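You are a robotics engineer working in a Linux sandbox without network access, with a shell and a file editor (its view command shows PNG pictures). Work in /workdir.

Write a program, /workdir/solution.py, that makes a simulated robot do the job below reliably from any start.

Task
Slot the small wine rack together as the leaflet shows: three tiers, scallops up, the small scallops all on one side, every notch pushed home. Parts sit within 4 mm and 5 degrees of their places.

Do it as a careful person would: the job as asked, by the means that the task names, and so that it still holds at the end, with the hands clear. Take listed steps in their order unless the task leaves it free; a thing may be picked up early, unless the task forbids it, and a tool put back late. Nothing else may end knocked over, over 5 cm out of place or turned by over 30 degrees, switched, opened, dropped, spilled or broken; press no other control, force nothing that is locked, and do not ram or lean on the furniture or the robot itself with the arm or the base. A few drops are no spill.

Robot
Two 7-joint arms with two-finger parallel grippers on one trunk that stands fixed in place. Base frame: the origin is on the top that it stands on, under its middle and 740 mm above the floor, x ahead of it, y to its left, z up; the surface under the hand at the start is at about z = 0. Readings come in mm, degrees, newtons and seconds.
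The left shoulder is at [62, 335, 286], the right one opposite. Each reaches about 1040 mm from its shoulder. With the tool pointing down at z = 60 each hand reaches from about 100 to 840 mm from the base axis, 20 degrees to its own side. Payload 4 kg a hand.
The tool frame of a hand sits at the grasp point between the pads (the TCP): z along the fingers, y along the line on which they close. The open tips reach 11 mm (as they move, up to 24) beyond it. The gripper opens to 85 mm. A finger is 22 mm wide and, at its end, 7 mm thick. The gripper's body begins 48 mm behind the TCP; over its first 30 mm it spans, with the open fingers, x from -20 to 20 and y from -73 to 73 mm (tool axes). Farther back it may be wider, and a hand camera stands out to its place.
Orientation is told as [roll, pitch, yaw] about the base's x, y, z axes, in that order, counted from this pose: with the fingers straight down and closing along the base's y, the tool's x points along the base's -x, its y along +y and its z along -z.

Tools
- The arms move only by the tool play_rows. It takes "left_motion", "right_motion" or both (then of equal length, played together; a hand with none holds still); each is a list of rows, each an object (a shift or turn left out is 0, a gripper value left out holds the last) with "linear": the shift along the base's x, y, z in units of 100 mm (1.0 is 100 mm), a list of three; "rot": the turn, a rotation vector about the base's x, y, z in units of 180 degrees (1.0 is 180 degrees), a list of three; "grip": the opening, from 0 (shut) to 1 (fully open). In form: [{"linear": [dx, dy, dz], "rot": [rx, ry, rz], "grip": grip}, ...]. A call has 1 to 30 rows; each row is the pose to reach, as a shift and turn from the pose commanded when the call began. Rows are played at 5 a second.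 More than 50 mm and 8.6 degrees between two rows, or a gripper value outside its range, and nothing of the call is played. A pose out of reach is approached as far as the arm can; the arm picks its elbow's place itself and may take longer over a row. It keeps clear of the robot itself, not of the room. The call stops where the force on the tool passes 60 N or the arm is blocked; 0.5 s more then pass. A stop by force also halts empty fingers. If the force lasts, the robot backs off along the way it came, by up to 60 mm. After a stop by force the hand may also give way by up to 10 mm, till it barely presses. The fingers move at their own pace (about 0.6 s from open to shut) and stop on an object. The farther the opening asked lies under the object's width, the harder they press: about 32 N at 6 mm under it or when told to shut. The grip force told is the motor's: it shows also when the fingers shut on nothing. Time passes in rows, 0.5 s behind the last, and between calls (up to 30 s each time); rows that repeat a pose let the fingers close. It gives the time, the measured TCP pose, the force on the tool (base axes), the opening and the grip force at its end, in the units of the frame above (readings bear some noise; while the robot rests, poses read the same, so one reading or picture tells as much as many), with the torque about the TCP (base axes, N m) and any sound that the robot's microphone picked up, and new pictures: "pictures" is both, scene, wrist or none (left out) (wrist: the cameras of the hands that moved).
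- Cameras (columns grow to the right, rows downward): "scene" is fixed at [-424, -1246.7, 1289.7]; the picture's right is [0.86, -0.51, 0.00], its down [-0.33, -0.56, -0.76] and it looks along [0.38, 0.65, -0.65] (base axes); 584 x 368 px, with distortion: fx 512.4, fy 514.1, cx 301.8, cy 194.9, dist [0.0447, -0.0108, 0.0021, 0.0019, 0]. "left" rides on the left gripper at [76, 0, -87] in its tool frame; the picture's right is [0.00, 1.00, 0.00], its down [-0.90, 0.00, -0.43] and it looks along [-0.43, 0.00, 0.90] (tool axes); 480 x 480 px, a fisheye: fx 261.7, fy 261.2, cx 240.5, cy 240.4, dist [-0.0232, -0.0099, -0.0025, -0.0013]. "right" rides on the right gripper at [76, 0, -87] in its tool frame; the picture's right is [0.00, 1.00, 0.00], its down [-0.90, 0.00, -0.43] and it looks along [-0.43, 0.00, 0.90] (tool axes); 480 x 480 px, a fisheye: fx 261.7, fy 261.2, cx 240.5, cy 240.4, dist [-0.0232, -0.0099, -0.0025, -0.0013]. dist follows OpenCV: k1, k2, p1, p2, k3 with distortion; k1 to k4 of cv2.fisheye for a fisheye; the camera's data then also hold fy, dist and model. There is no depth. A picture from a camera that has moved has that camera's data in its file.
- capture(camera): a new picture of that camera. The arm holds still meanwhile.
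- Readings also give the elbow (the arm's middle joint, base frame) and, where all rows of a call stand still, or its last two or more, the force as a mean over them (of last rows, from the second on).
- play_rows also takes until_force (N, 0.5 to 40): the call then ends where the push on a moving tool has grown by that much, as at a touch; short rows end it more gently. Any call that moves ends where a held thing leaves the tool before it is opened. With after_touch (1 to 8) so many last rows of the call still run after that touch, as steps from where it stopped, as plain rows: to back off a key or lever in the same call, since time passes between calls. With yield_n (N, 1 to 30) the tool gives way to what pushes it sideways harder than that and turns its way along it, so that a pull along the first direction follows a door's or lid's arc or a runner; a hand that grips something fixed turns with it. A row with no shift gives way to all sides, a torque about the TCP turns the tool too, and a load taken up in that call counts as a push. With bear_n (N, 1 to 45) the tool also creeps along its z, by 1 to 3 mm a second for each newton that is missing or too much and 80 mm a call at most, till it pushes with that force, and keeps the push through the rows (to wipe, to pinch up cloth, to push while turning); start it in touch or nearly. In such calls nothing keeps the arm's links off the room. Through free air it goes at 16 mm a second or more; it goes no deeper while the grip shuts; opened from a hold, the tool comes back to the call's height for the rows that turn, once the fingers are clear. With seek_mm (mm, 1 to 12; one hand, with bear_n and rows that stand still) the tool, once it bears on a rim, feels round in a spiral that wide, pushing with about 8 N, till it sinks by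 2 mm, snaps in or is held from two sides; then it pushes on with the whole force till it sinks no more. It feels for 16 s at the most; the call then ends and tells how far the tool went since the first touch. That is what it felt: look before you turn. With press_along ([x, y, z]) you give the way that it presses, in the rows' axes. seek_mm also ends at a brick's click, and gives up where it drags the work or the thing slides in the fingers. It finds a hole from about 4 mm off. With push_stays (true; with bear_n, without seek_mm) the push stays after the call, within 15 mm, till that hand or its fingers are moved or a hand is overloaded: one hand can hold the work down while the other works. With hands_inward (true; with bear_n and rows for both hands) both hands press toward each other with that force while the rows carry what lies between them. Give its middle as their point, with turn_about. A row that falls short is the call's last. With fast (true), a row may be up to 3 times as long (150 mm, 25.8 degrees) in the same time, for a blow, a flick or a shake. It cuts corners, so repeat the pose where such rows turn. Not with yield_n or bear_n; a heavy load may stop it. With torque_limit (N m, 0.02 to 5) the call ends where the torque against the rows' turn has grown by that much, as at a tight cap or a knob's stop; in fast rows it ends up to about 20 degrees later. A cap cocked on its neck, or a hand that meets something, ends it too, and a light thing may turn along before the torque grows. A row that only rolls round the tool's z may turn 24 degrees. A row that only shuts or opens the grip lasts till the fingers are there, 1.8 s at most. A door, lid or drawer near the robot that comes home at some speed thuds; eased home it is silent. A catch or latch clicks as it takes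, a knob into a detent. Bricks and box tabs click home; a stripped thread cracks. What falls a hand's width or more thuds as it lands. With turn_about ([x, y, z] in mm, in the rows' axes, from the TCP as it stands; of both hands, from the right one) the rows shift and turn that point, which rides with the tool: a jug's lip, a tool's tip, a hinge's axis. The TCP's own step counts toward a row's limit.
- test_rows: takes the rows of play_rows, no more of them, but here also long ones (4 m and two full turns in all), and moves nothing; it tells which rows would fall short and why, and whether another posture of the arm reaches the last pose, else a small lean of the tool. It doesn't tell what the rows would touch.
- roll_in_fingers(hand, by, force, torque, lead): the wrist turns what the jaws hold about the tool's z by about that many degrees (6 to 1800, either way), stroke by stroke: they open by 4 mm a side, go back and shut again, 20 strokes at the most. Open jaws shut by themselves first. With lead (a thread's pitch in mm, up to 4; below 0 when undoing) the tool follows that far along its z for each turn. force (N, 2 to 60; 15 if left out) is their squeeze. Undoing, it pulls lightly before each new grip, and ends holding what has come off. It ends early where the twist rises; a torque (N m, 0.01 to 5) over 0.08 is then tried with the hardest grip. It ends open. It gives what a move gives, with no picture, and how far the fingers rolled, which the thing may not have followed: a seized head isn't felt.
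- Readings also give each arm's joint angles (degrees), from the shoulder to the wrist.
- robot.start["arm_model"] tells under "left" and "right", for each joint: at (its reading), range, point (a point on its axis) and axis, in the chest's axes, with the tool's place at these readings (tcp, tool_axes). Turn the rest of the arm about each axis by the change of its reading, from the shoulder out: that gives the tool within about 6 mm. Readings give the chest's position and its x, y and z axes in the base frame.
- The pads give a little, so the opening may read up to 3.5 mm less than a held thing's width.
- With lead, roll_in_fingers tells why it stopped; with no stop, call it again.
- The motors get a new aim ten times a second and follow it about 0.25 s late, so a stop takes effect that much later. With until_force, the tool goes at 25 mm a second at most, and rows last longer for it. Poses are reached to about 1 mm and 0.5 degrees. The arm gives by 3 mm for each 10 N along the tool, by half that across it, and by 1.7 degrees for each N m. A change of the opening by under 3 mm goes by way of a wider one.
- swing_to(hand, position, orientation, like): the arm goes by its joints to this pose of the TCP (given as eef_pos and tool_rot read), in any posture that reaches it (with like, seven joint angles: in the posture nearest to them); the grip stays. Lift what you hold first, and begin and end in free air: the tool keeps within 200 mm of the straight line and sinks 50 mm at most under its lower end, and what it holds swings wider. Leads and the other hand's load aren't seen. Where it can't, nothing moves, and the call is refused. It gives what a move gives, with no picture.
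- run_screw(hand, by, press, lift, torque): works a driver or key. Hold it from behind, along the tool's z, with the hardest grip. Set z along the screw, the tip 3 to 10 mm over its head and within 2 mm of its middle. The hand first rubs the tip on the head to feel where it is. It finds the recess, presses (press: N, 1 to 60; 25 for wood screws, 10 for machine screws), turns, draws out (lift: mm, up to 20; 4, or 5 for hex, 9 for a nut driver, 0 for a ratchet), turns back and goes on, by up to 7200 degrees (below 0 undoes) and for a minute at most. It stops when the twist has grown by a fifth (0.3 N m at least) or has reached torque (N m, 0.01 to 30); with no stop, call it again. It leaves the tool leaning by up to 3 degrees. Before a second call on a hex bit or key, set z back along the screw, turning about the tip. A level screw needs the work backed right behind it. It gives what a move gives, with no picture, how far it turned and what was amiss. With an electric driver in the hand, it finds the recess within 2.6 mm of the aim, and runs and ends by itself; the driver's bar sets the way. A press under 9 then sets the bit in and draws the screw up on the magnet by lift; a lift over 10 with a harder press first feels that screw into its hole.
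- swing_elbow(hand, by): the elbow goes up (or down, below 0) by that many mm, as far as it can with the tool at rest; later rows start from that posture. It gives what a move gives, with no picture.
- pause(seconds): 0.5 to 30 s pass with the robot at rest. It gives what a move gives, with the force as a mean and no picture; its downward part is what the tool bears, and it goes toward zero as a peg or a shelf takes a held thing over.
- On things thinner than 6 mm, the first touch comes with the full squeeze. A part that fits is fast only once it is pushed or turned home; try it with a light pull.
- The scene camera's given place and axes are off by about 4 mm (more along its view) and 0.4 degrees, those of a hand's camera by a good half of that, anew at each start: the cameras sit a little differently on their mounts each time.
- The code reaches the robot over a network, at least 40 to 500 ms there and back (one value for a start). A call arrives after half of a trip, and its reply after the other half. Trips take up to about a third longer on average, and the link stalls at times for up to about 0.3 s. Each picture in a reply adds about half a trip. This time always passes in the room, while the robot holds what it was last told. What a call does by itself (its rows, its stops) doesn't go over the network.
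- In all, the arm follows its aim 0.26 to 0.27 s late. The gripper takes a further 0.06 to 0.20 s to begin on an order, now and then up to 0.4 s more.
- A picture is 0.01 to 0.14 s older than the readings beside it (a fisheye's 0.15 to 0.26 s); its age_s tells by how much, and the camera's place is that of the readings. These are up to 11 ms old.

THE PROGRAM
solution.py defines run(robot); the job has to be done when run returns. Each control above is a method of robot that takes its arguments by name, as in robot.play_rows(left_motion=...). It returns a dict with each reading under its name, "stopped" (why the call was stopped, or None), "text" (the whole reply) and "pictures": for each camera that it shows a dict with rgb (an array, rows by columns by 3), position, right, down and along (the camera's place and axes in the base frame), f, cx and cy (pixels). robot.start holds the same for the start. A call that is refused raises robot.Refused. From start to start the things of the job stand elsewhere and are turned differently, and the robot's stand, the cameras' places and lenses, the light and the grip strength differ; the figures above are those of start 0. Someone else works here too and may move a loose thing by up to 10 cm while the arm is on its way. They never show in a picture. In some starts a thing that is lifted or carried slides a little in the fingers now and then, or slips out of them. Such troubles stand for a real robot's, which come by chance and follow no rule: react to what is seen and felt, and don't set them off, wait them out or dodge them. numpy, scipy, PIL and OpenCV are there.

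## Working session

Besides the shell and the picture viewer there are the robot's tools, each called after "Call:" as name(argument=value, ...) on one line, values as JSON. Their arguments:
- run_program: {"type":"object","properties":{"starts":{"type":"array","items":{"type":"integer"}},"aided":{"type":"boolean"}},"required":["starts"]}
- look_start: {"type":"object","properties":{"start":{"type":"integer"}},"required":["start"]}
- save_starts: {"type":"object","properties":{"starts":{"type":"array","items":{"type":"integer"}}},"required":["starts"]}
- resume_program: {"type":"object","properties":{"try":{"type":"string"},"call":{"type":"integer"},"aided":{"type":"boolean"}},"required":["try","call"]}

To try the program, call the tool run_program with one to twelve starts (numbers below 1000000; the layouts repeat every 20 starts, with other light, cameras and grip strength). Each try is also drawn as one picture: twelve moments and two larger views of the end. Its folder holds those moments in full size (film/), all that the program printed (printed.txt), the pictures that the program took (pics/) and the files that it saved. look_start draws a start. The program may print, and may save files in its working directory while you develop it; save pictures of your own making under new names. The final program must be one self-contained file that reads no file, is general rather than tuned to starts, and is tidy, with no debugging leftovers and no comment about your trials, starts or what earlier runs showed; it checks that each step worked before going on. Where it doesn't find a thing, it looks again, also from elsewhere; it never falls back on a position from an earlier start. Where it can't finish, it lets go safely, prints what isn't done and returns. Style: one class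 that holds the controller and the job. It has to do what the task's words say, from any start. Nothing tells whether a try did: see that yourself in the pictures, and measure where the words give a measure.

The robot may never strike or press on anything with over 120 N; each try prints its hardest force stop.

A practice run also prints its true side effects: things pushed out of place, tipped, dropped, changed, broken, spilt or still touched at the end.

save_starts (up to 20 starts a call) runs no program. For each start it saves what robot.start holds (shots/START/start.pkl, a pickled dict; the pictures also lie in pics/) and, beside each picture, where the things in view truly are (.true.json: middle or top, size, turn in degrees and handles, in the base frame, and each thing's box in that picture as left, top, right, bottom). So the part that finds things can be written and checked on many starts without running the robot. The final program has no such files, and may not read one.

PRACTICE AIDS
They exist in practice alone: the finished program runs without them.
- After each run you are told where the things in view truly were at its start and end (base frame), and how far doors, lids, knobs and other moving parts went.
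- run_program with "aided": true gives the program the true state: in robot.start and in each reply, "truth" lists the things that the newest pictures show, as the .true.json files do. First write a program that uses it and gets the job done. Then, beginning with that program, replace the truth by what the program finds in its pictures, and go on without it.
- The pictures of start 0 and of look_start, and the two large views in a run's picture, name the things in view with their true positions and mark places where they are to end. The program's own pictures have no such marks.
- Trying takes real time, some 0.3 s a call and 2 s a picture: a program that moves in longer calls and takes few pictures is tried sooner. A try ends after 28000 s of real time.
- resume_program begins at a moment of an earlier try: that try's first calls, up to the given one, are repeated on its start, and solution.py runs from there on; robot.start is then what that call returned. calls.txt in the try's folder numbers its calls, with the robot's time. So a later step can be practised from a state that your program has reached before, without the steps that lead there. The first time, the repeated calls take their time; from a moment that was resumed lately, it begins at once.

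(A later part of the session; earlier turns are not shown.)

View /workdir/view/layouts.png

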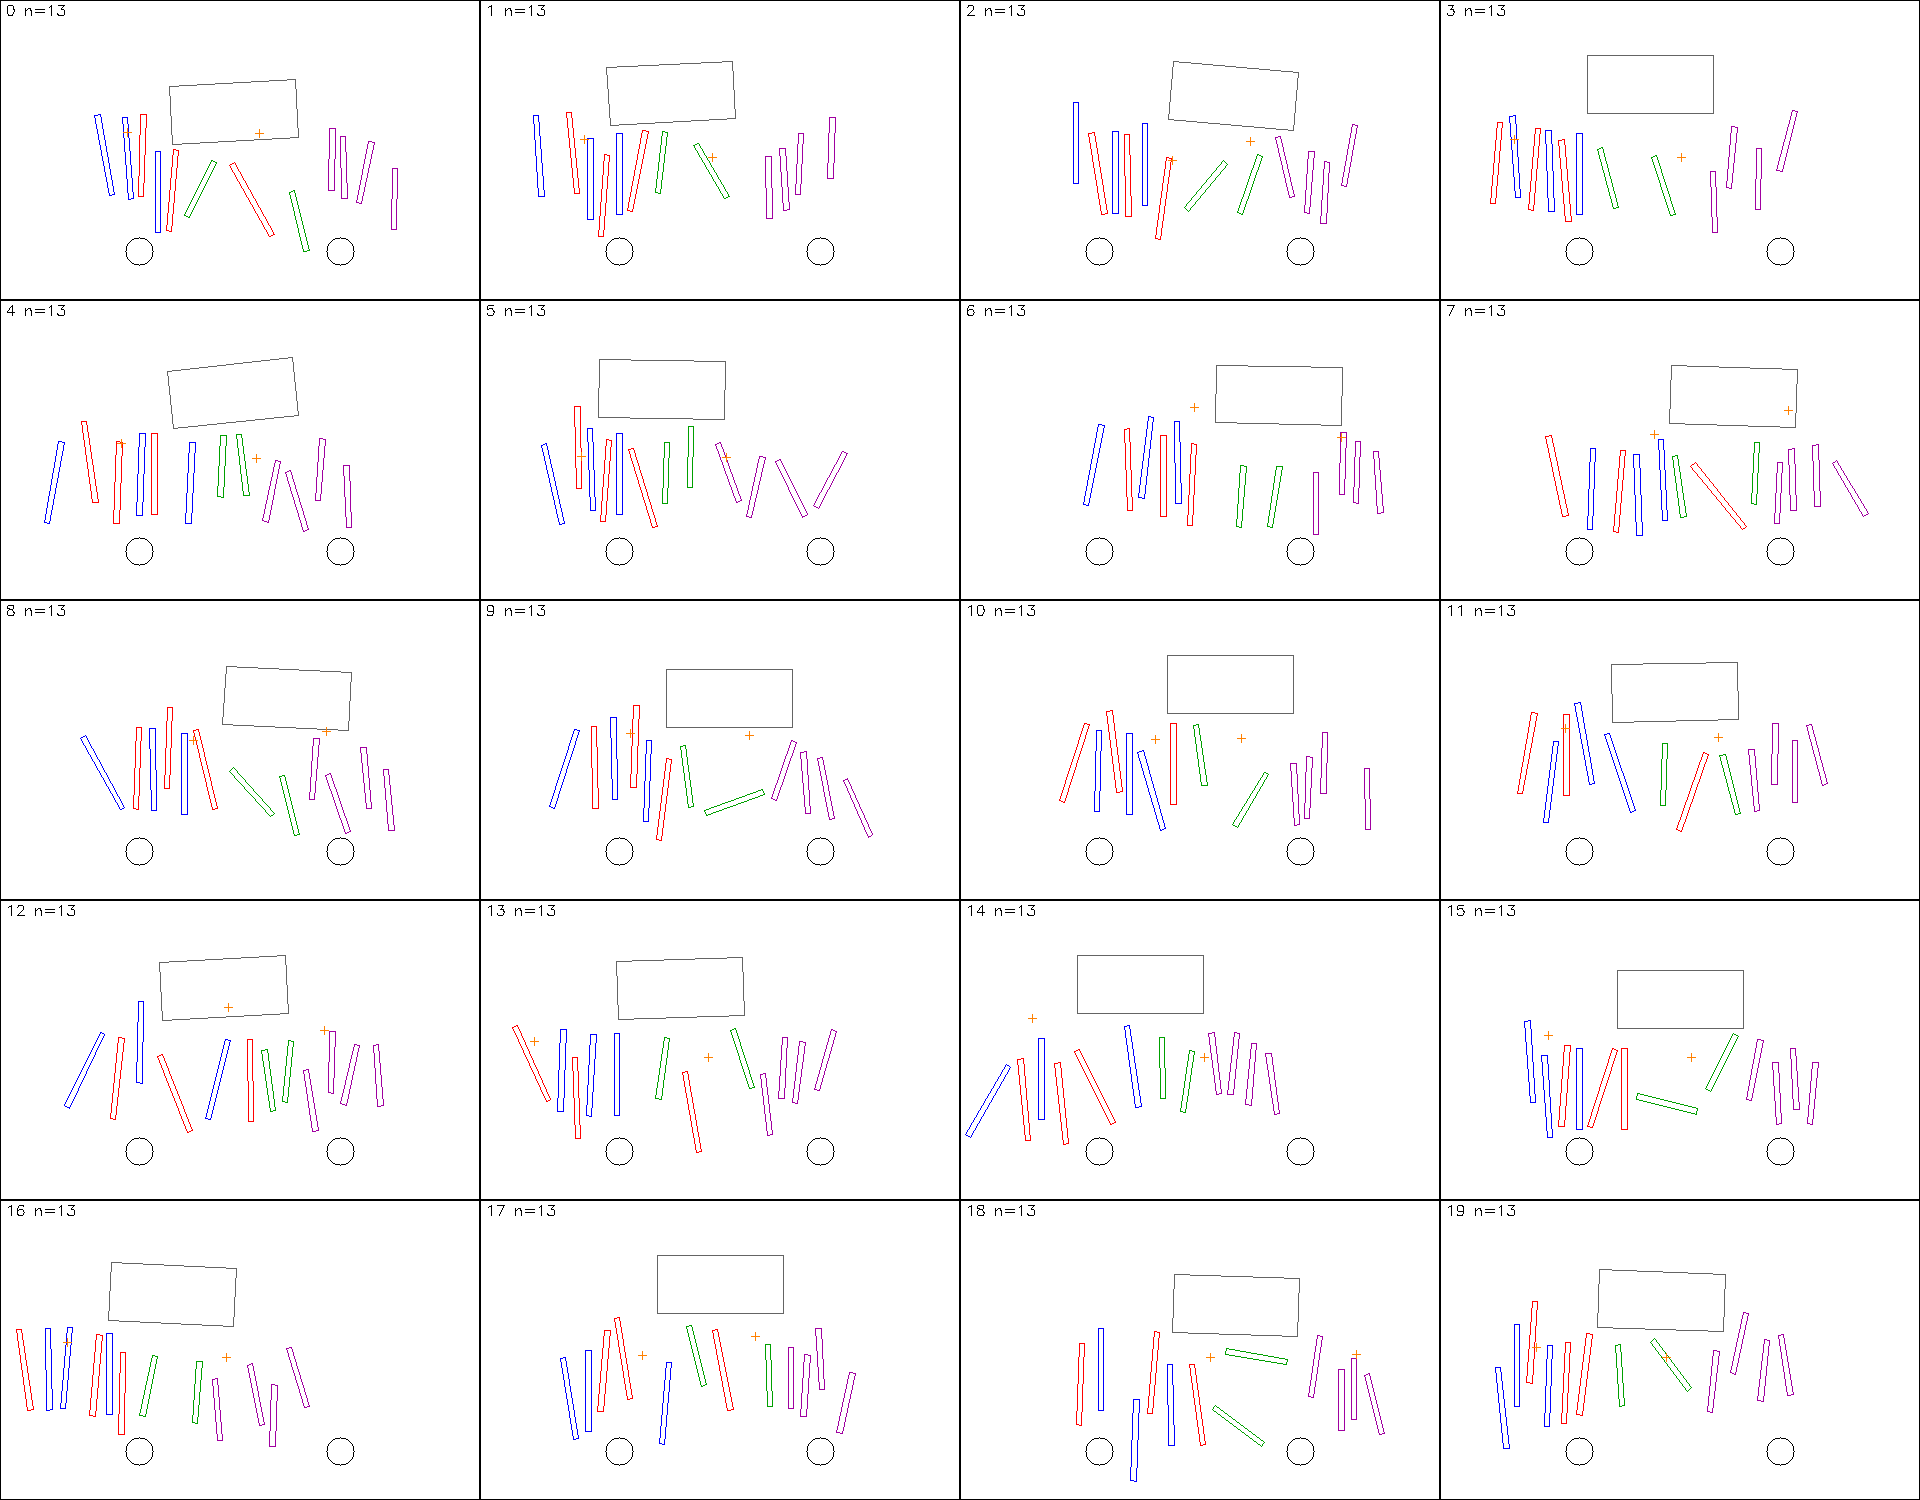

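View /workdir/view/scenes.png

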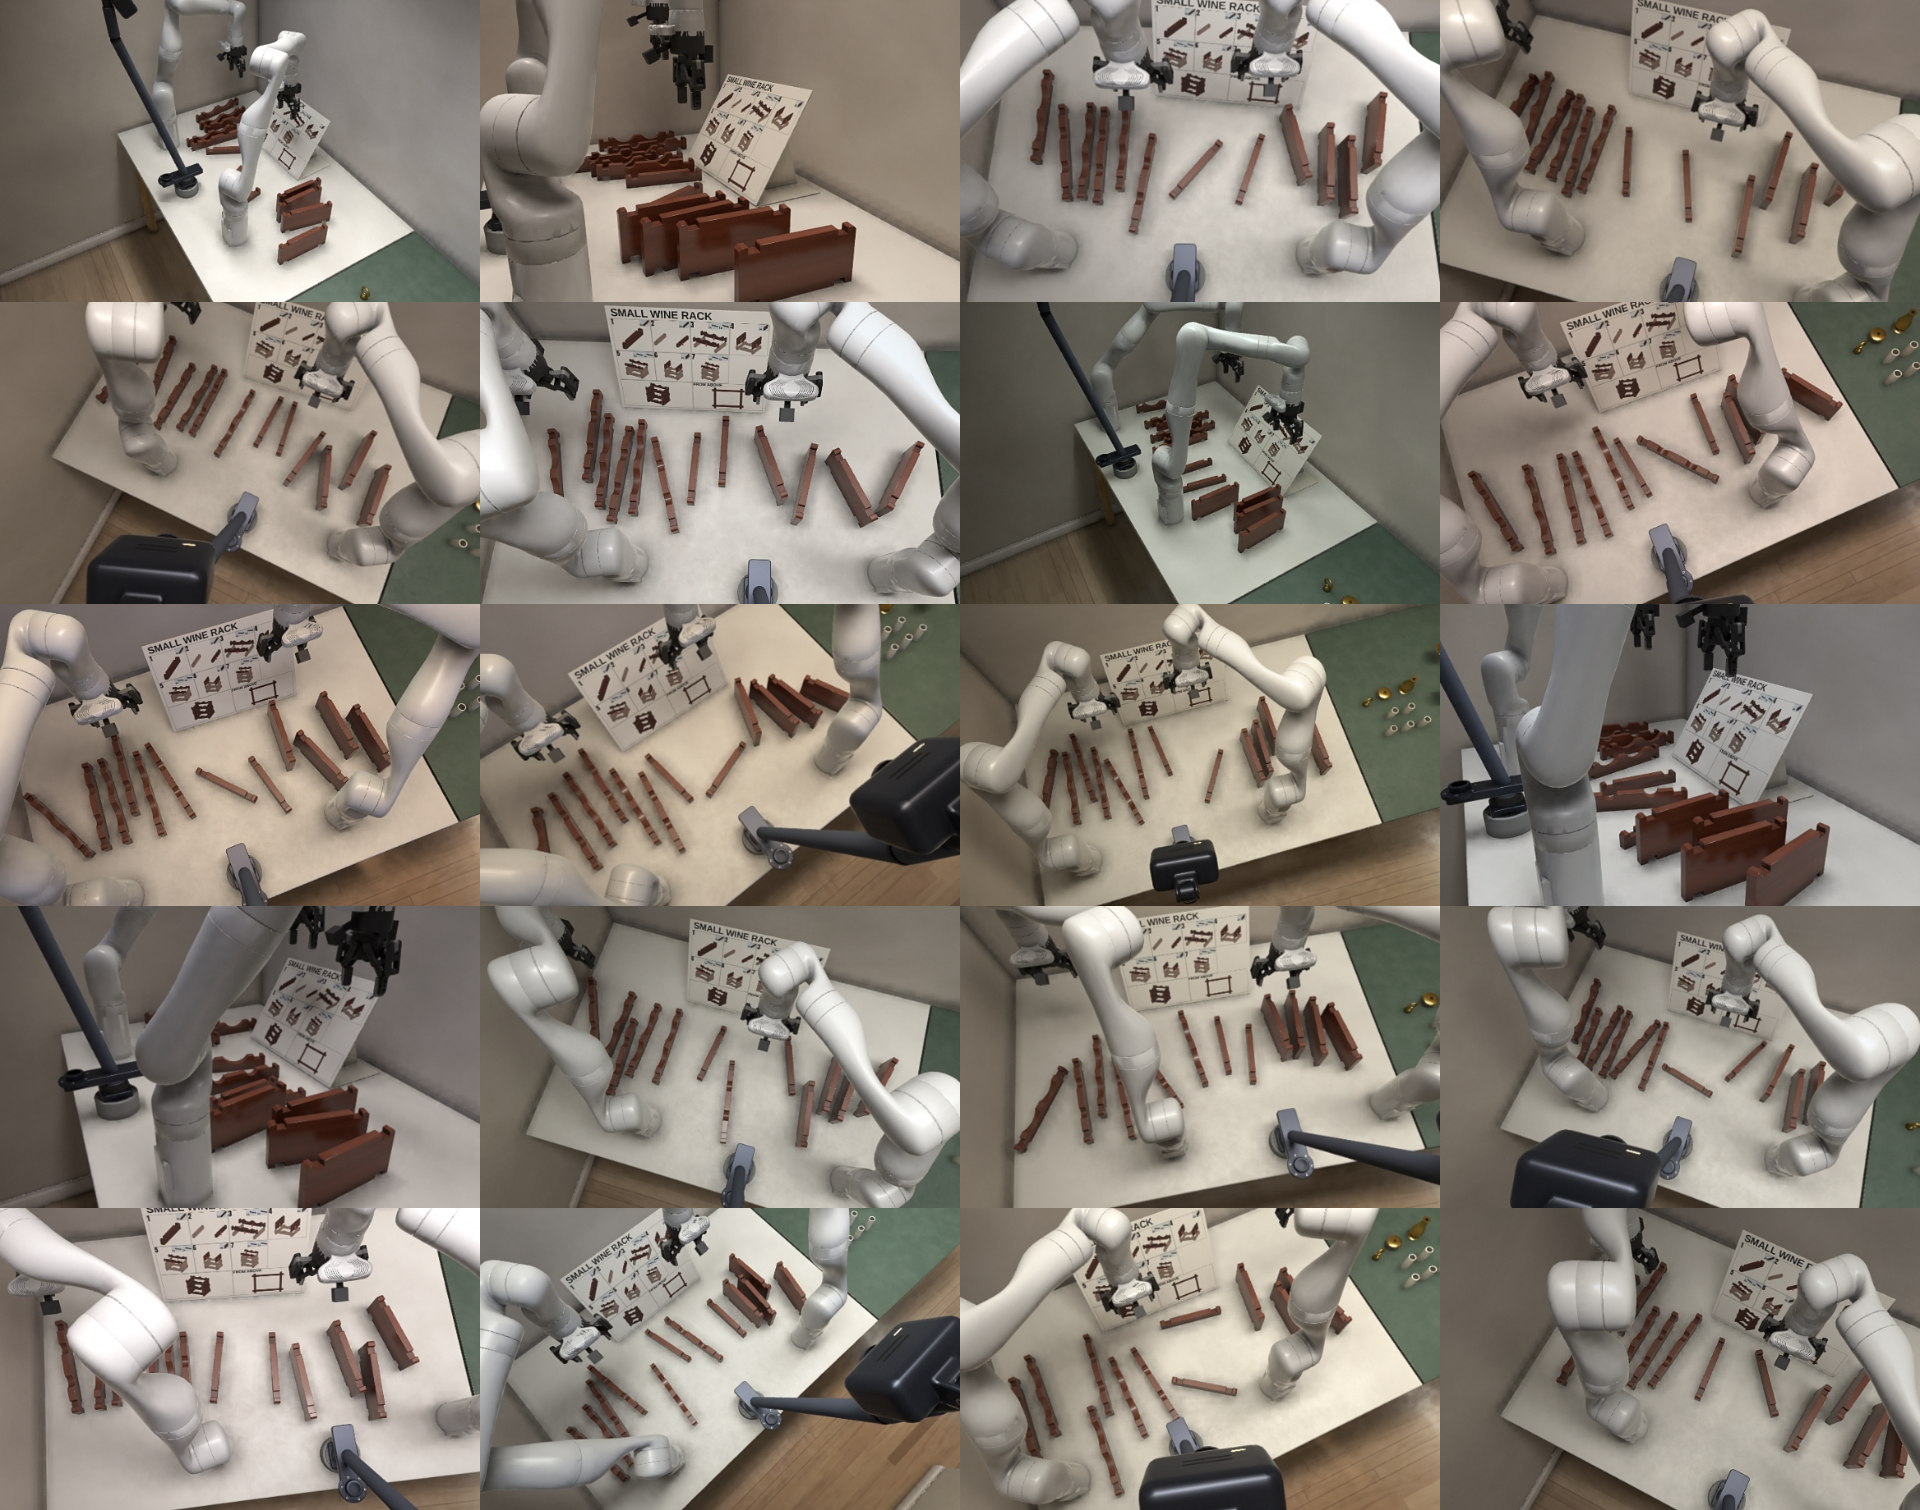

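View /workdir/view/rights.png

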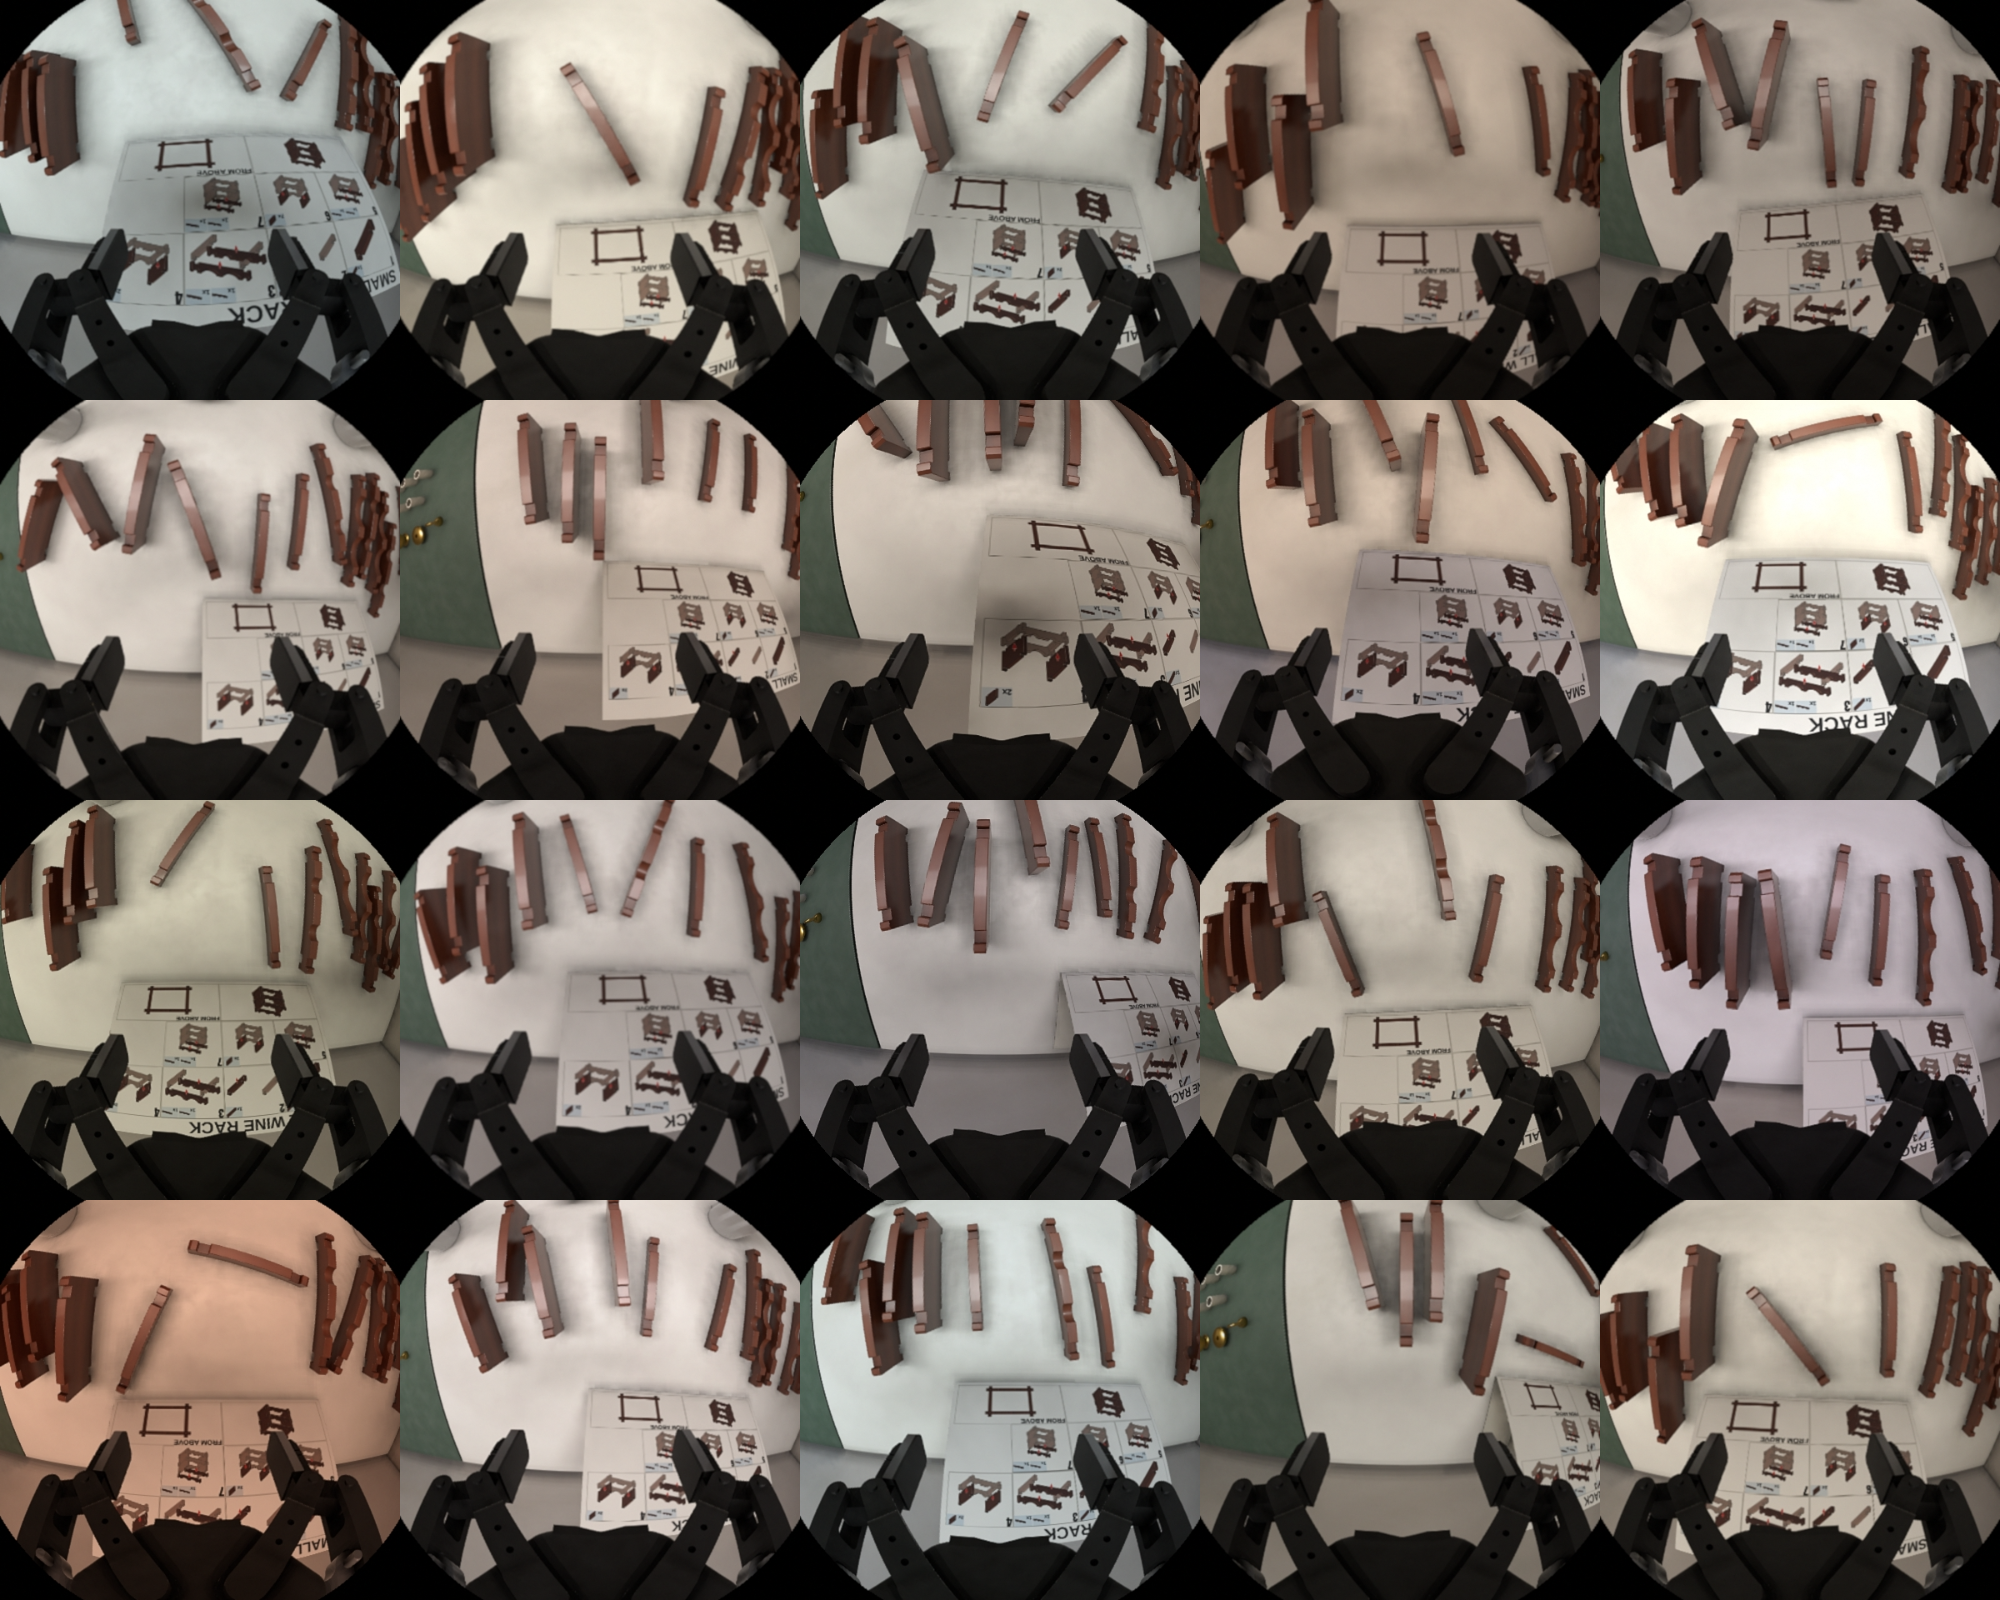

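```bash
cd /workdir; cat > dev/base.py <<'E'
import numpy as np, pickle, json
from scipy.spatial.transform import Rotation as Rot
R0=np.diag([-1.,1.,-1.])
def RPY(r,p,y): return Rot.from_euler('xyz',[r,p,y],degrees=True).as_matrix()@R0
class B:
    def __init__(s,robot):
        s.r=robot; s.last=robot.start; s.cmd={}
        for h in('left','right'): s.sync(h)
        s.shots=[]
    def pose(s,h): return np.array(s.last[h+'_eef_pos'],float),RPY(*s.last[h+'_tool_rot'])
    def sync(s,h): s.cmd[h]=s.pose(h)
    def go(s,h,p=None,R=None,grip=None,step=40,ang=8,hold=1,**kw):
        p0,Ra=s.cmd[h]
        p=p0 if p is None else np.array(p,float); R=Ra if R is None else R
        rv=Rot.from_matrix(R@Ra.T).as_rotvec(degrees=True)
        n=int(max(1,np.ceil(np.linalg.norm(p-p0)/step),np.ceil(np.linalg.norm(rv)/ang)))
        fr=[(i+1)/n for i in range(n)]+[1]*hold
        f0=0
        while fr:
            ch,fr=fr[:30],fr[30:]
            rows=[]
            for f in ch:
                row={'linear':((p-p0)*(f-f0)/100).tolist(),'rot':(rv*(f-f0)/180).tolist()}
                if grip is not None: row['grip']=grip
                rows.append(row)
            f0=ch[-1]
            s.last=s.r.play_rows(**{h+'_motion':rows},**kw)
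            if s.last['stopped']:
                print('stopped',s.last['stopped']); s.sync(h); return s.last
        s.cmd[h]=(p,R)
        return s.last
    def shot(s,h,tag=''):
        r=s.r.capture(camera=h); 
        d=dict(r['pictures'][h]); d['tag']=tag; d['cam']=h; d['truth']=r.get('truth'); d['read']={k:v for k,v in r.items() if k not in('pictures','truth')}
        s.shots.append(d); return d
    def save(s): pickle.dump(s.shots,open('shots.pkl','wb'))
E
cat > dev/e1.py <<'E'
def run(robot):
    b=B(robot)
    print(robot.start.get('truth'))
    # leaflet views
    b.go('right',[330,-64,330])
    for y in(-110,20,150):
        for (x,z) in((440,190),):
            r=b.go('right',[x-0.05*y,y-0,z],RPY(0,-38,0)); b.shot('right','leaf')
    print(r['text'])
    b.go('right',[380,20,110],RPY(0,-30,0)); b.shot('right','leaf')
    b.go('right',[330,-64,250],RPY(0,0,0))
    # side views of the neck rail at (234,-40) yaw 29 and the tall side
    b.go('right',[234+25,-40-45,90],RPY(0,-35,119)); b.shot('right','neck')
    print(b.last['text'])
    b.go('right',[300,-200,200],RPY(0,0,0))
    b.go('right',[368,-255,100],RPY(0,-40,-91)); b.shot('right','side')
    b.go('right',[368,-235,250])
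    b.go('left',[383,500,250],RPY(0,0,0))
    b.go('left',[372,510,70],RPY(0,-40,-80)); b.shot('left','bottle')
    print(b.last['text'])
    b.go('left',[383,500,250])
    b.save()
E
cat dev/base.py dev/e1.py > solution.py
```

```text
(no output)
```

Call:
run_program(starts=[0], aided=true)

```text
start 0: the program ran to its end; ended at 30 s after 20 calls; force stops 1, the hardest at 60 N; side effects: none; picture: runs/003_start0/film.png
truly, at the start (base frame, mm): low foot middle [270.0, 131.0, 17.0], turned -26.0 degrees; low foot middle [162.0, -197.0, 17.0], turned 14.0 degrees; neck rail middle [234.0, -40.0, 22.0], turned 29.0 degrees; bottle rail middle [383.0, 451.0, 22.0], turned 10.0 degrees; tall side middle [368.0, -307.0, 51.0], turned -1.0 degrees; tall side middle [342.0, -346.0, 51.0], turned 1.0 degrees; neck rail middle [265.0, 225.0, 22.0], turned 175.0 degrees; bottle rail middle [260.0, 273.0, 22.0], turned 0.0 degrees; tall side middle [325.0, -417.0, 51.0], turned -12.0 degrees; tall side middle [236.0, -515.0, 51.0], turned -1.0 degrees; neck rail middle [382.0, 326.0, 22.0], turned -2.0 degrees; bottle rail middle [372.0, 373.0, 22.0], turned 4.0 degrees; leaflet middle [527.0, 19.0, 133.0], turned -87.0 degrees
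truly, at the end (base frame, mm): low foot middle [270.0, 131.0, 17.0], turned -26.0 degrees; low foot middle [162.0, -197.0, 17.0], turned 14.0 degrees; neck rail middle [234.0, -40.0, 22.0], turned 29.0 degrees; bottle rail middle [383.0, 451.0, 22.0], turned 10.0 degrees; tall side middle [368.0, -307.0, 51.0], turned -1.0 degrees; tall side middle [342.0, -346.0, 51.0], turned 1.0 degrees; neck rail middle [265.0, 225.0, 22.0], turned 175.0 degrees; bottle rail middle [260.0, 273.0, 22.0], turned 0.0 degrees; tall side middle [325.0, -418.0, 51.0], turned -11.0 degrees; tall side middle [236.0, -515.0, 51.0], turned -1.0 degrees; neck rail middle [382.0, 326.0, 22.0], turned -2.0 degrees; bottle rail middle [372.0, 373.0, 22.0], turned 4.0 degrees; leaflet middle [527.0, 19.0, 133.0], turned -87.0 degrees
 about the tool's z of: [290.0, -100.0]
chest position: [0.0, -0.0, 285.9]
chest axes: [[1.0, 0.0, 0.0], [0.0, 1.0, 0.0], [0.0, 0.0, 1.0]]
stopped stopped in row 16 (right hand): the arm was blocked (upper arm on something outside); the commanded pose is now the measured one
time: 16.2
left_eef_pos: [456.8, 373.8, 264.8]
left_tool_rot: [0.0, 0.0, 0.0]
left_ft_force: [-0.2, -0.4, -0.6]
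left_moment: [0.0, -0.01, 0.01]
left_grip_width: 85.1
left_gripper_force: 0.0
left_joint angles: [20.8, 16.2, 35.5, 98.2, -10.0, 68.8, -162.7]
left_elbow: [175.0, 291.0, 690.6]
right_eef_pos: [267.9, -84.8, 103.9]
right_tool_rot: [1.5, -33.6, 110.5]
right_ft_force: [-0.4, 0.7, -0.2]
right_moment: [-0.02, -0.03, 0.0]
right_grip_width: 85.2
right_gripper_force: 0.0
right_joint angles: [-16.5, 108.3, -127.0, 133.7, 78.8, 95.4, 175.9]
right_elbow: [439.5, -459.6, 156.7]
right hand out of reach, approached as far as the arm can: row 16 (row 16: joint 6, 7 at its end (1 is at the shoulder); short by 4.0 mm and 3.0 degrees)
right joints allow a turn about the tool's z of: [360.0, 0.0]
the right upper arm leant on something, up to 22 N
chest position: [0.0, 0.1, 285.9]
chest axes: [[1.0, 0.0, 0.0002], [0.0, 1.0, -0.0002], [-0.0002, 0.0002, 1.0]]
stops so far: 1
stopped in row 16 (right hand): the arm was blocked (upper arm on something outside); the commanded pose is now the measured one
stopped stopped in row 5 (left hand): the force on the tool passed its limit at 60 N (the readings are from after the stop); the commanded pose is now the measured one
time: 28.6
left_eef_pos: [383.0, 494.0, 206.7]
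left_tool_rot: [0.3, -9.3, -22.4]
left_ft_force: [-0.5, -0.9, 0.9]
left_moment: [0.05, -0.05, 0.0]
left_grip_width: 85.2
left_gripper_force: 0.1
left_joint angles: [-13.7, 10.8, 23.2, 116.5, -15.8, 49.5, -111.4]
left_elbow: [137.3, 355.4, 699.1]
right_eef_pos: [366.2, -234.6, 249.1]
right_tool_rot: [0.2, -40.0, -90.9]
right_ft_force: [0.6, -0.6, -0.2]
right_moment: [0.04, 0.01, 0.01]
right_grip_width: 85.2
right_gripper_force: 0.1
right_joint angles: [5.4, 38.0, -60.6, 100.4, 44.2, 103.3, 10.3]
right_elbow: [316.8, -313.7, 621.4]
left joints allow a turn about the tool's z of: [300.0, -70.0]
chest position: [0.0, -0.0, 285.9]
chest axes: [[1.0, 0.0001, 0.0], [-0.0001, 1.0, 0.0], [0.0, 0.0, 1.0]]
stops so far: 2, the hardest at 60 N
stopped in row 5 (left hand): the force on the tool passed its limit at 60 N (the readings are from after the stop); the commanded pose is now the measured one
```

View /workdir/runs/003_start0/film.png

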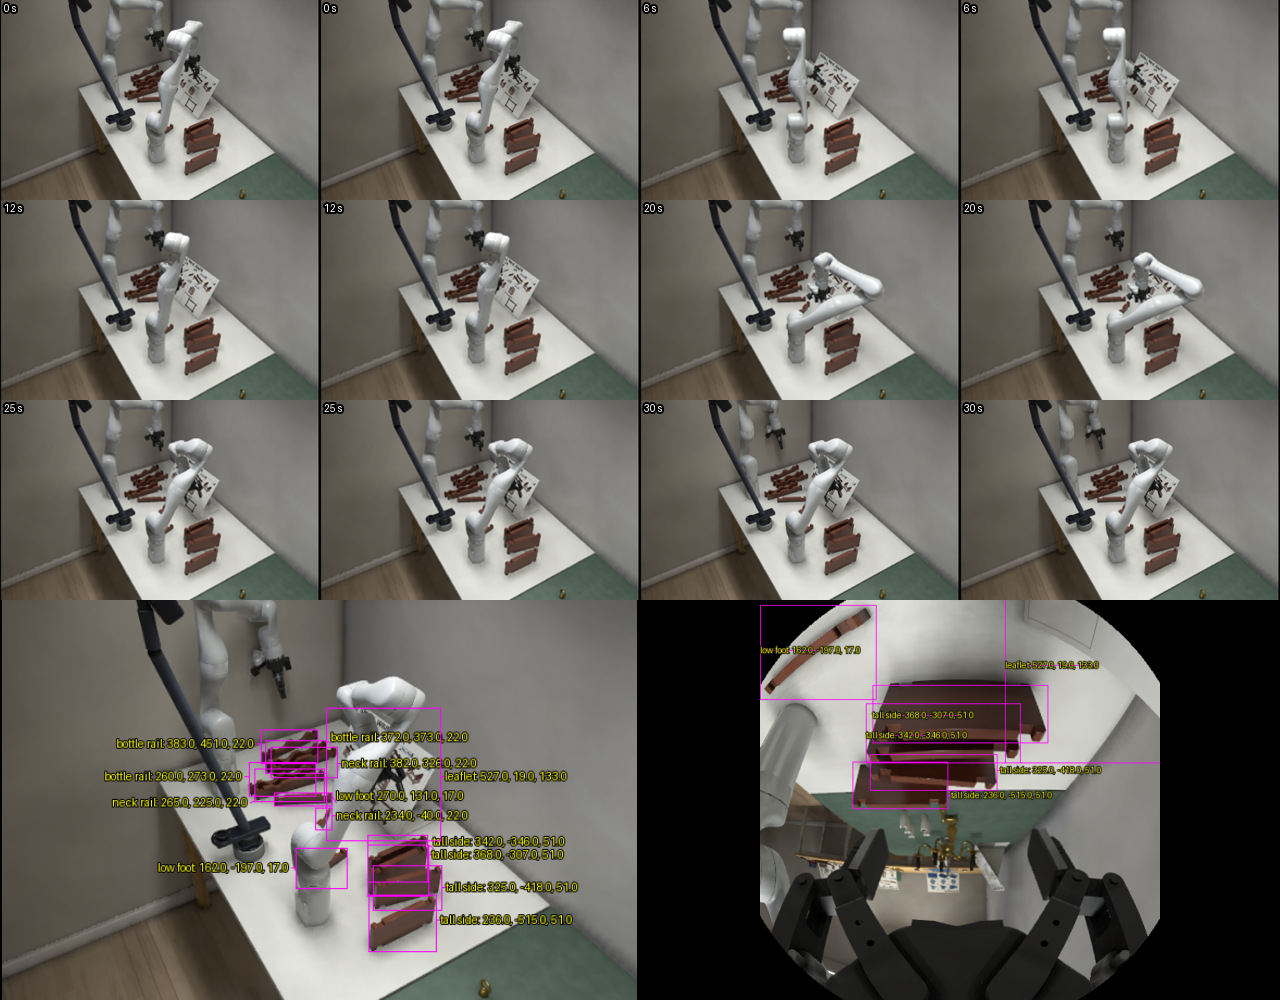

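```bash
cd /workdir; ls runs/003_start0 runs/003_start0/*/; cat runs/003_start0/calls.txt | cut -c1-200; head -c 1500 runs/003_start0/printed.txt; python3 -c "
import pickle,numpy as np
from PIL import Image
S=pickle.load(open('runs/003_start0/shots.pkl','rb'))
Image.fromarray(np.vstack([np.hstack([s['rgb'][::-1,::-1] for s in S[0:3]]),np.hstack([s['rgb'][::-1,::-1] for s in S[3:6]])])).save('view/a.png')
"
```

```text
runs/003_start0:
calls.txt
film
film.png
pics
printed.txt
shots.pkl
solution.py

runs/003_start0/film/:
00_0s.png
01_0s.png
02_6s.png
03_6s.png
04_12s.png
05_12s.png
06_20s.png
07_20s.png
08_25s.png
09_25s.png
10_30s.png
11_30s.png

runs/003_start0/pics/:
000_left.json
000_left.png
000_right.json
000_right.png
000_scene.json
000_scene.png
003_right.json
003_right.png
006_right.json
006_right.png
008_right.json
008_right.png
010_right.json
010_right.png
014_right.json
014_right.png
018_right.json
018_right.png
023_left.json
023_left.png
1 1.6 s play_rows
2 4.1 s play_rows
3 4.2 s capture
4 5.8 s play_rows
5 6.0 s capture
6 7.6 s play_rows
7 7.7 s capture
8 9.6 s play_rows
9 9.7 s capture
10 11.7 s play_rows
11 16.2 s play_rows
12 16.3 s capture
13 20.2 s play_rows
14 23.6 s play_rows
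15 23.7 s capture
16 25.4 s play_rows
17 27.0 s play_rows
18 28.6 s play_rows
19 28.7 s capture
20 29.9 s play_rows
[{'name': 'low foot', 'centre': [270.0, 131.0, 17.0], 'size': [205.0, 18.0, 34.0], 'yaw': -26.0, 'tilt': 0, 'foot_top_z': [0.0, 34.0]}, {'name': 'low foot', 'centre': [162.0, -197.0, 17.0], 'size': [205.0, 18.0, 34.0], 'yaw': 14.0, 'tilt': 0, 'foot_top_z': [0.0, 34.0]}, {'name': 'neck rail', 'centre': [234.0, -40.0, 22.0], 'size': [272.0, 18.0, 44.0], 'yaw': 29.0, 'tilt': 0, 'foot_top_z': [0.0, 44.0]}, {'name': 'bottle rail', 'centre': [383.0, 451.0, 22.0], 'size': [272.0, 18.0, 44.0], 'yaw': 10.0, 'tilt': 0, 'foot_top_z': [0.0, 44.0]}, {'name': 'tall side', 'centre': [368.0, -307.0, 51.0], 'size': [205.0, 18.0, 102.0], 'yaw': -1.0, 'tilt': 0, 'foot_top_z': [0.0, 102.0]}, {'name': 'tall side', 'centre': [342.0, -346.0, 51.0], 'size': [205.0, 18.0, 102.0], 'yaw': 1.0, 'tilt': 0, 'foot_top_z': [0.0, 102.0]}, {'name': 'neck rail', 'centre': [265.0, 225.0, 22.0], 'size': [272.0, 18.0, 44.0], 'yaw': 175.0, 'tilt': 0, 'foot_top_z': [0.0, 44.0]}, {'name': 'bottle rail', 'centre': [260.0, 273.0, 22.0], 'size': [272.0, 18.0, 44.0], 'yaw': 0.0, 'tilt': 0, 'foot_top_z': [0.0, 44.0]}, {'name': 'tall side', 'centre': [325.0, -417.0, 51.0], 'size': [205.0, 18.0, 102.0], 'yaw': -12.0, 'tilt': 0, 'foot_top_z': [0.0, 102.0]}, {'name': 'tall side', 'centre': [236.0, -515.0, 51.0], 'size': [205.0, 18.0, 102.0], 'yaw': -1.0, 'tilt': 0, 'foot_top_z': [0.0, 102.0]}, {'name': 'neck rail', 'centre': [382.0, 326.0, 22.0], 'size': [272.0, 18.0, 44.0], 'yaw': -2.0, 'tilt': 0, 'foot_top_z': [0.0, 44.0]}
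```

View /workdir/view/a.png

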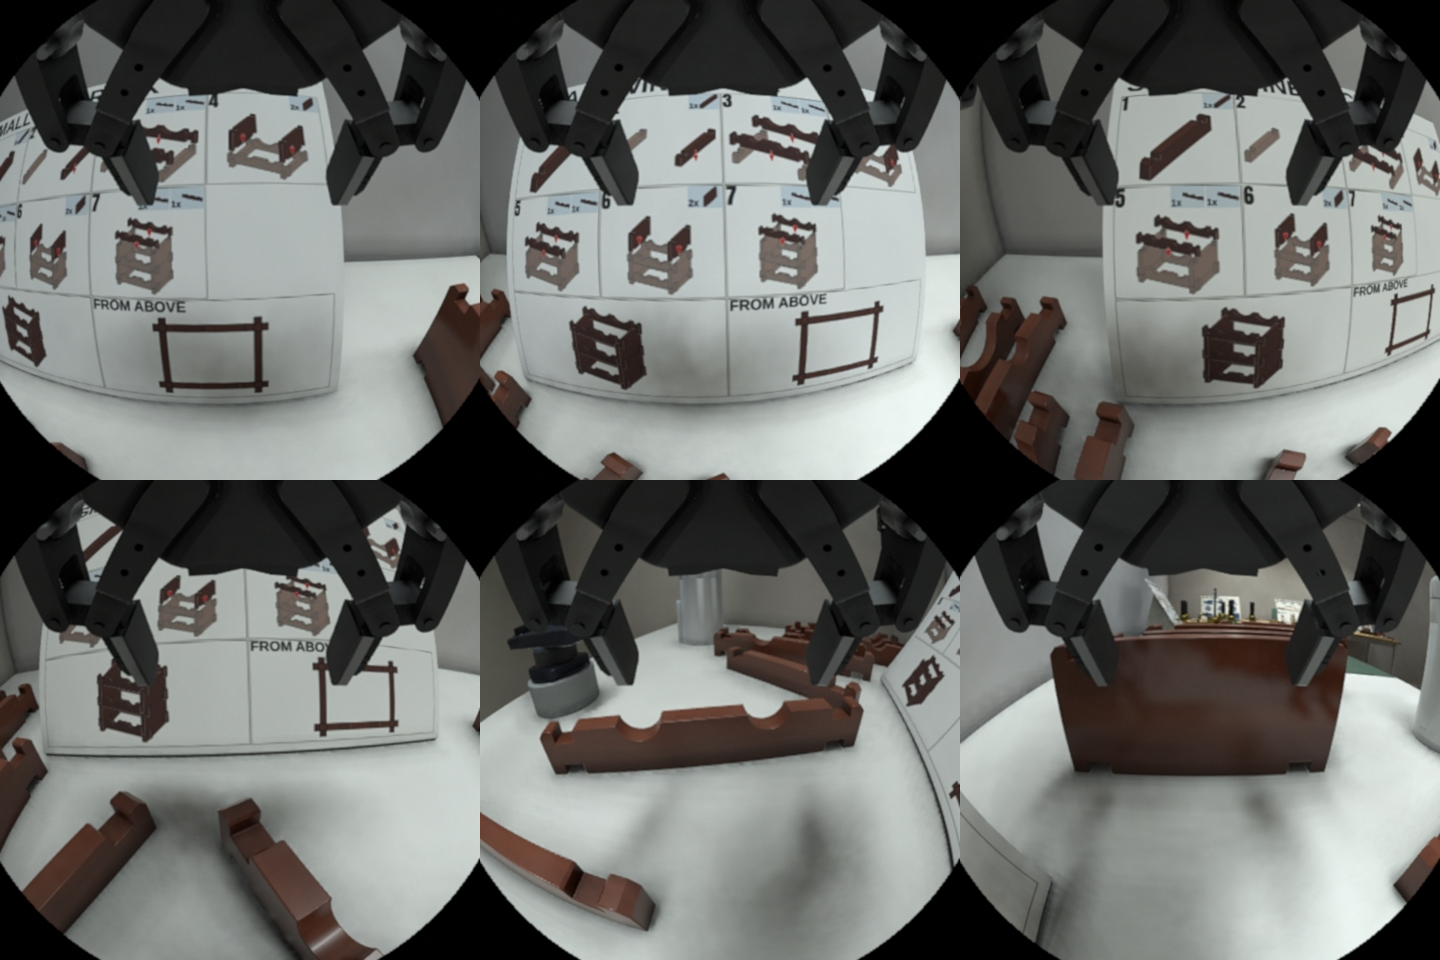

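```bash
cd /workdir; cat > dev/cam.py <<'E'
import numpy as np, cv2, pickle, json
from PIL import Image
def proj(p,X):
    X=np.asarray(X,float)
    A=np.array([p['right'],p['down'],p['along']],float)
    q=(X-np.array(p['position']))@A.T
    d=p['dist']
    if p['model']=='fisheye':
        r=np.hypot(q[...,0],q[...,1])+1e-9; t=np.arctan2(r,q[...,2]); t2=t*t
        td=t*(1+t2*(d[0]+t2*(d[1]+t2*(d[2]+t2*d[3]))))
        td=np.where(t>1.35,5,td)
        return np.stack([p['f']*td*q[...,0]/r+p['cx'],p['fy']*td*q[...,1]/r+p['cy']],-1)
    z=np.maximum(q[...,2],1e-3);x=q[...,0]/z;y=q[...,1]/z;r2=x*x+y*y
    k=1+d[0]*r2+d[1]*r2*r2+d[4]*r2**3
    k=np.where(r2>1.2,10,k)
    return np.stack([p['f']*(x*k+2*d[2]*x*y+d[3]*(r2+2*x*x))+p['cx'],p['fy']*(y*k+d[2]*(r2+2*y*y)+2*d[3]*x*y)+p['cy']],-1)
def rect(p,o,u,v,ur,vr,res,interp=cv2.INTER_CUBIC):
    a=np.arange(ur[0],ur[1],res)+res/2;b=np.arange(vr[0],vr[1],res)+res/2
    X=np.array(o,float)+a[None,:,None]*np.array(u,float)+b[:,None,None]*np.array(v,float)
    m=proj(p,X).astype(np.float32)
    return cv2.remap(p['rgb'],m[...,0],m[...,1],interp)
def gam(im,g=0.6): return (255*(im/255.)**g).astype(np.uint8)
def start(s): return pickle.load(open(f'/workdir/shots/{s}/start.pkl','rb'))
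def truth(s):
    T={}
    for c in ['scene','left','right']:
        for t in json.load(open(f'/workdir/shots/{s}/pics/000_{c}.true.json'))['things']:
            T[(t['name'],tuple(t['centre']))]=t
    return list(T.values())
E
cat > dev/t1.py <<'E'
from cam import *
S=pickle.load(open('../runs/003_start0/shots.pkl','rb'))
def side(p,c,yaw,H,ur=(-150,150)):
    a=np.radians(yaw);u=np.array([np.cos(a),np.sin(a),0]);v=np.array([-u[1],u[0],0])
    c=np.array([*c,0.]); sg=np.sign((p['position']-c)@v)
    im=gam(rect(p,c+9*sg*v,u,[0,0,-1],ur,(-H-10,10),1/6)).copy()
    for x in range(ur[0],ur[1],10):
        cv2.line(im,((x-ur[0])*6,im.shape[0]-40),((x-ur[0])*6,im.shape[0]-20),(0,0,255)); cv2.putText(im,str(x),((x-ur[0])*6-10,im.shape[0]-5),0,0.4,(0,0,255))
    for z in range(0,H+5,10): cv2.line(im,(0,(H+10-z)*6),(40,(H+10-z)*6),(0,0,255))
    return im
Image.fromarray(np.vstack([side(S[4],(234,-40),29,44),side(S[5],(368,-307),-1,102)])).save('../view/a.png')
ims=[]
for s in range(20):
    d=start(s);acc=None
    for c in('scene','left','right'):
        im=rect(d['pictures'][c],[0,0,0],[0,-1,0],[-1,0,0],(-1150,1150),(-950,350),5,cv2.INTER_LINEAR)
        if acc is None: acc=im
        else:
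            p=d['pictures'][c].copy();m=np.zeros((480,480,3),np.uint8);cv2.circle(m,(240,240),262,(255,255,255),-1);m[275:]=0;m[275:380,185:300]=255;p['rgb']=m
            k=rect(p,[0,0,0],[0,-1,0],[-1,0,0],(-1150,1150),(-950,350),5,cv2.INTER_NEAREST)>0
            acc=np.where(k,im,acc)
    acc=acc.copy()
    for y in range(-1000,1001,200): cv2.line(acc,((1150-y)//5,0),((1150-y)//5,260),(0,0,255) if y else (255,0,0))
    for x in range(-200,901,200): cv2.line(acc,(0,(950-x)//5),(460,(950-x)//5),(0,0,255) if x else (255,0,0))
    ims.append(acc)
Image.fromarray(np.vstack([np.hstack(ims[i*4:i*4+4]) for i in range(5)])).save('../view/b.png')
E
cd dev; python3 t1.py
```

```text
(no output)
```

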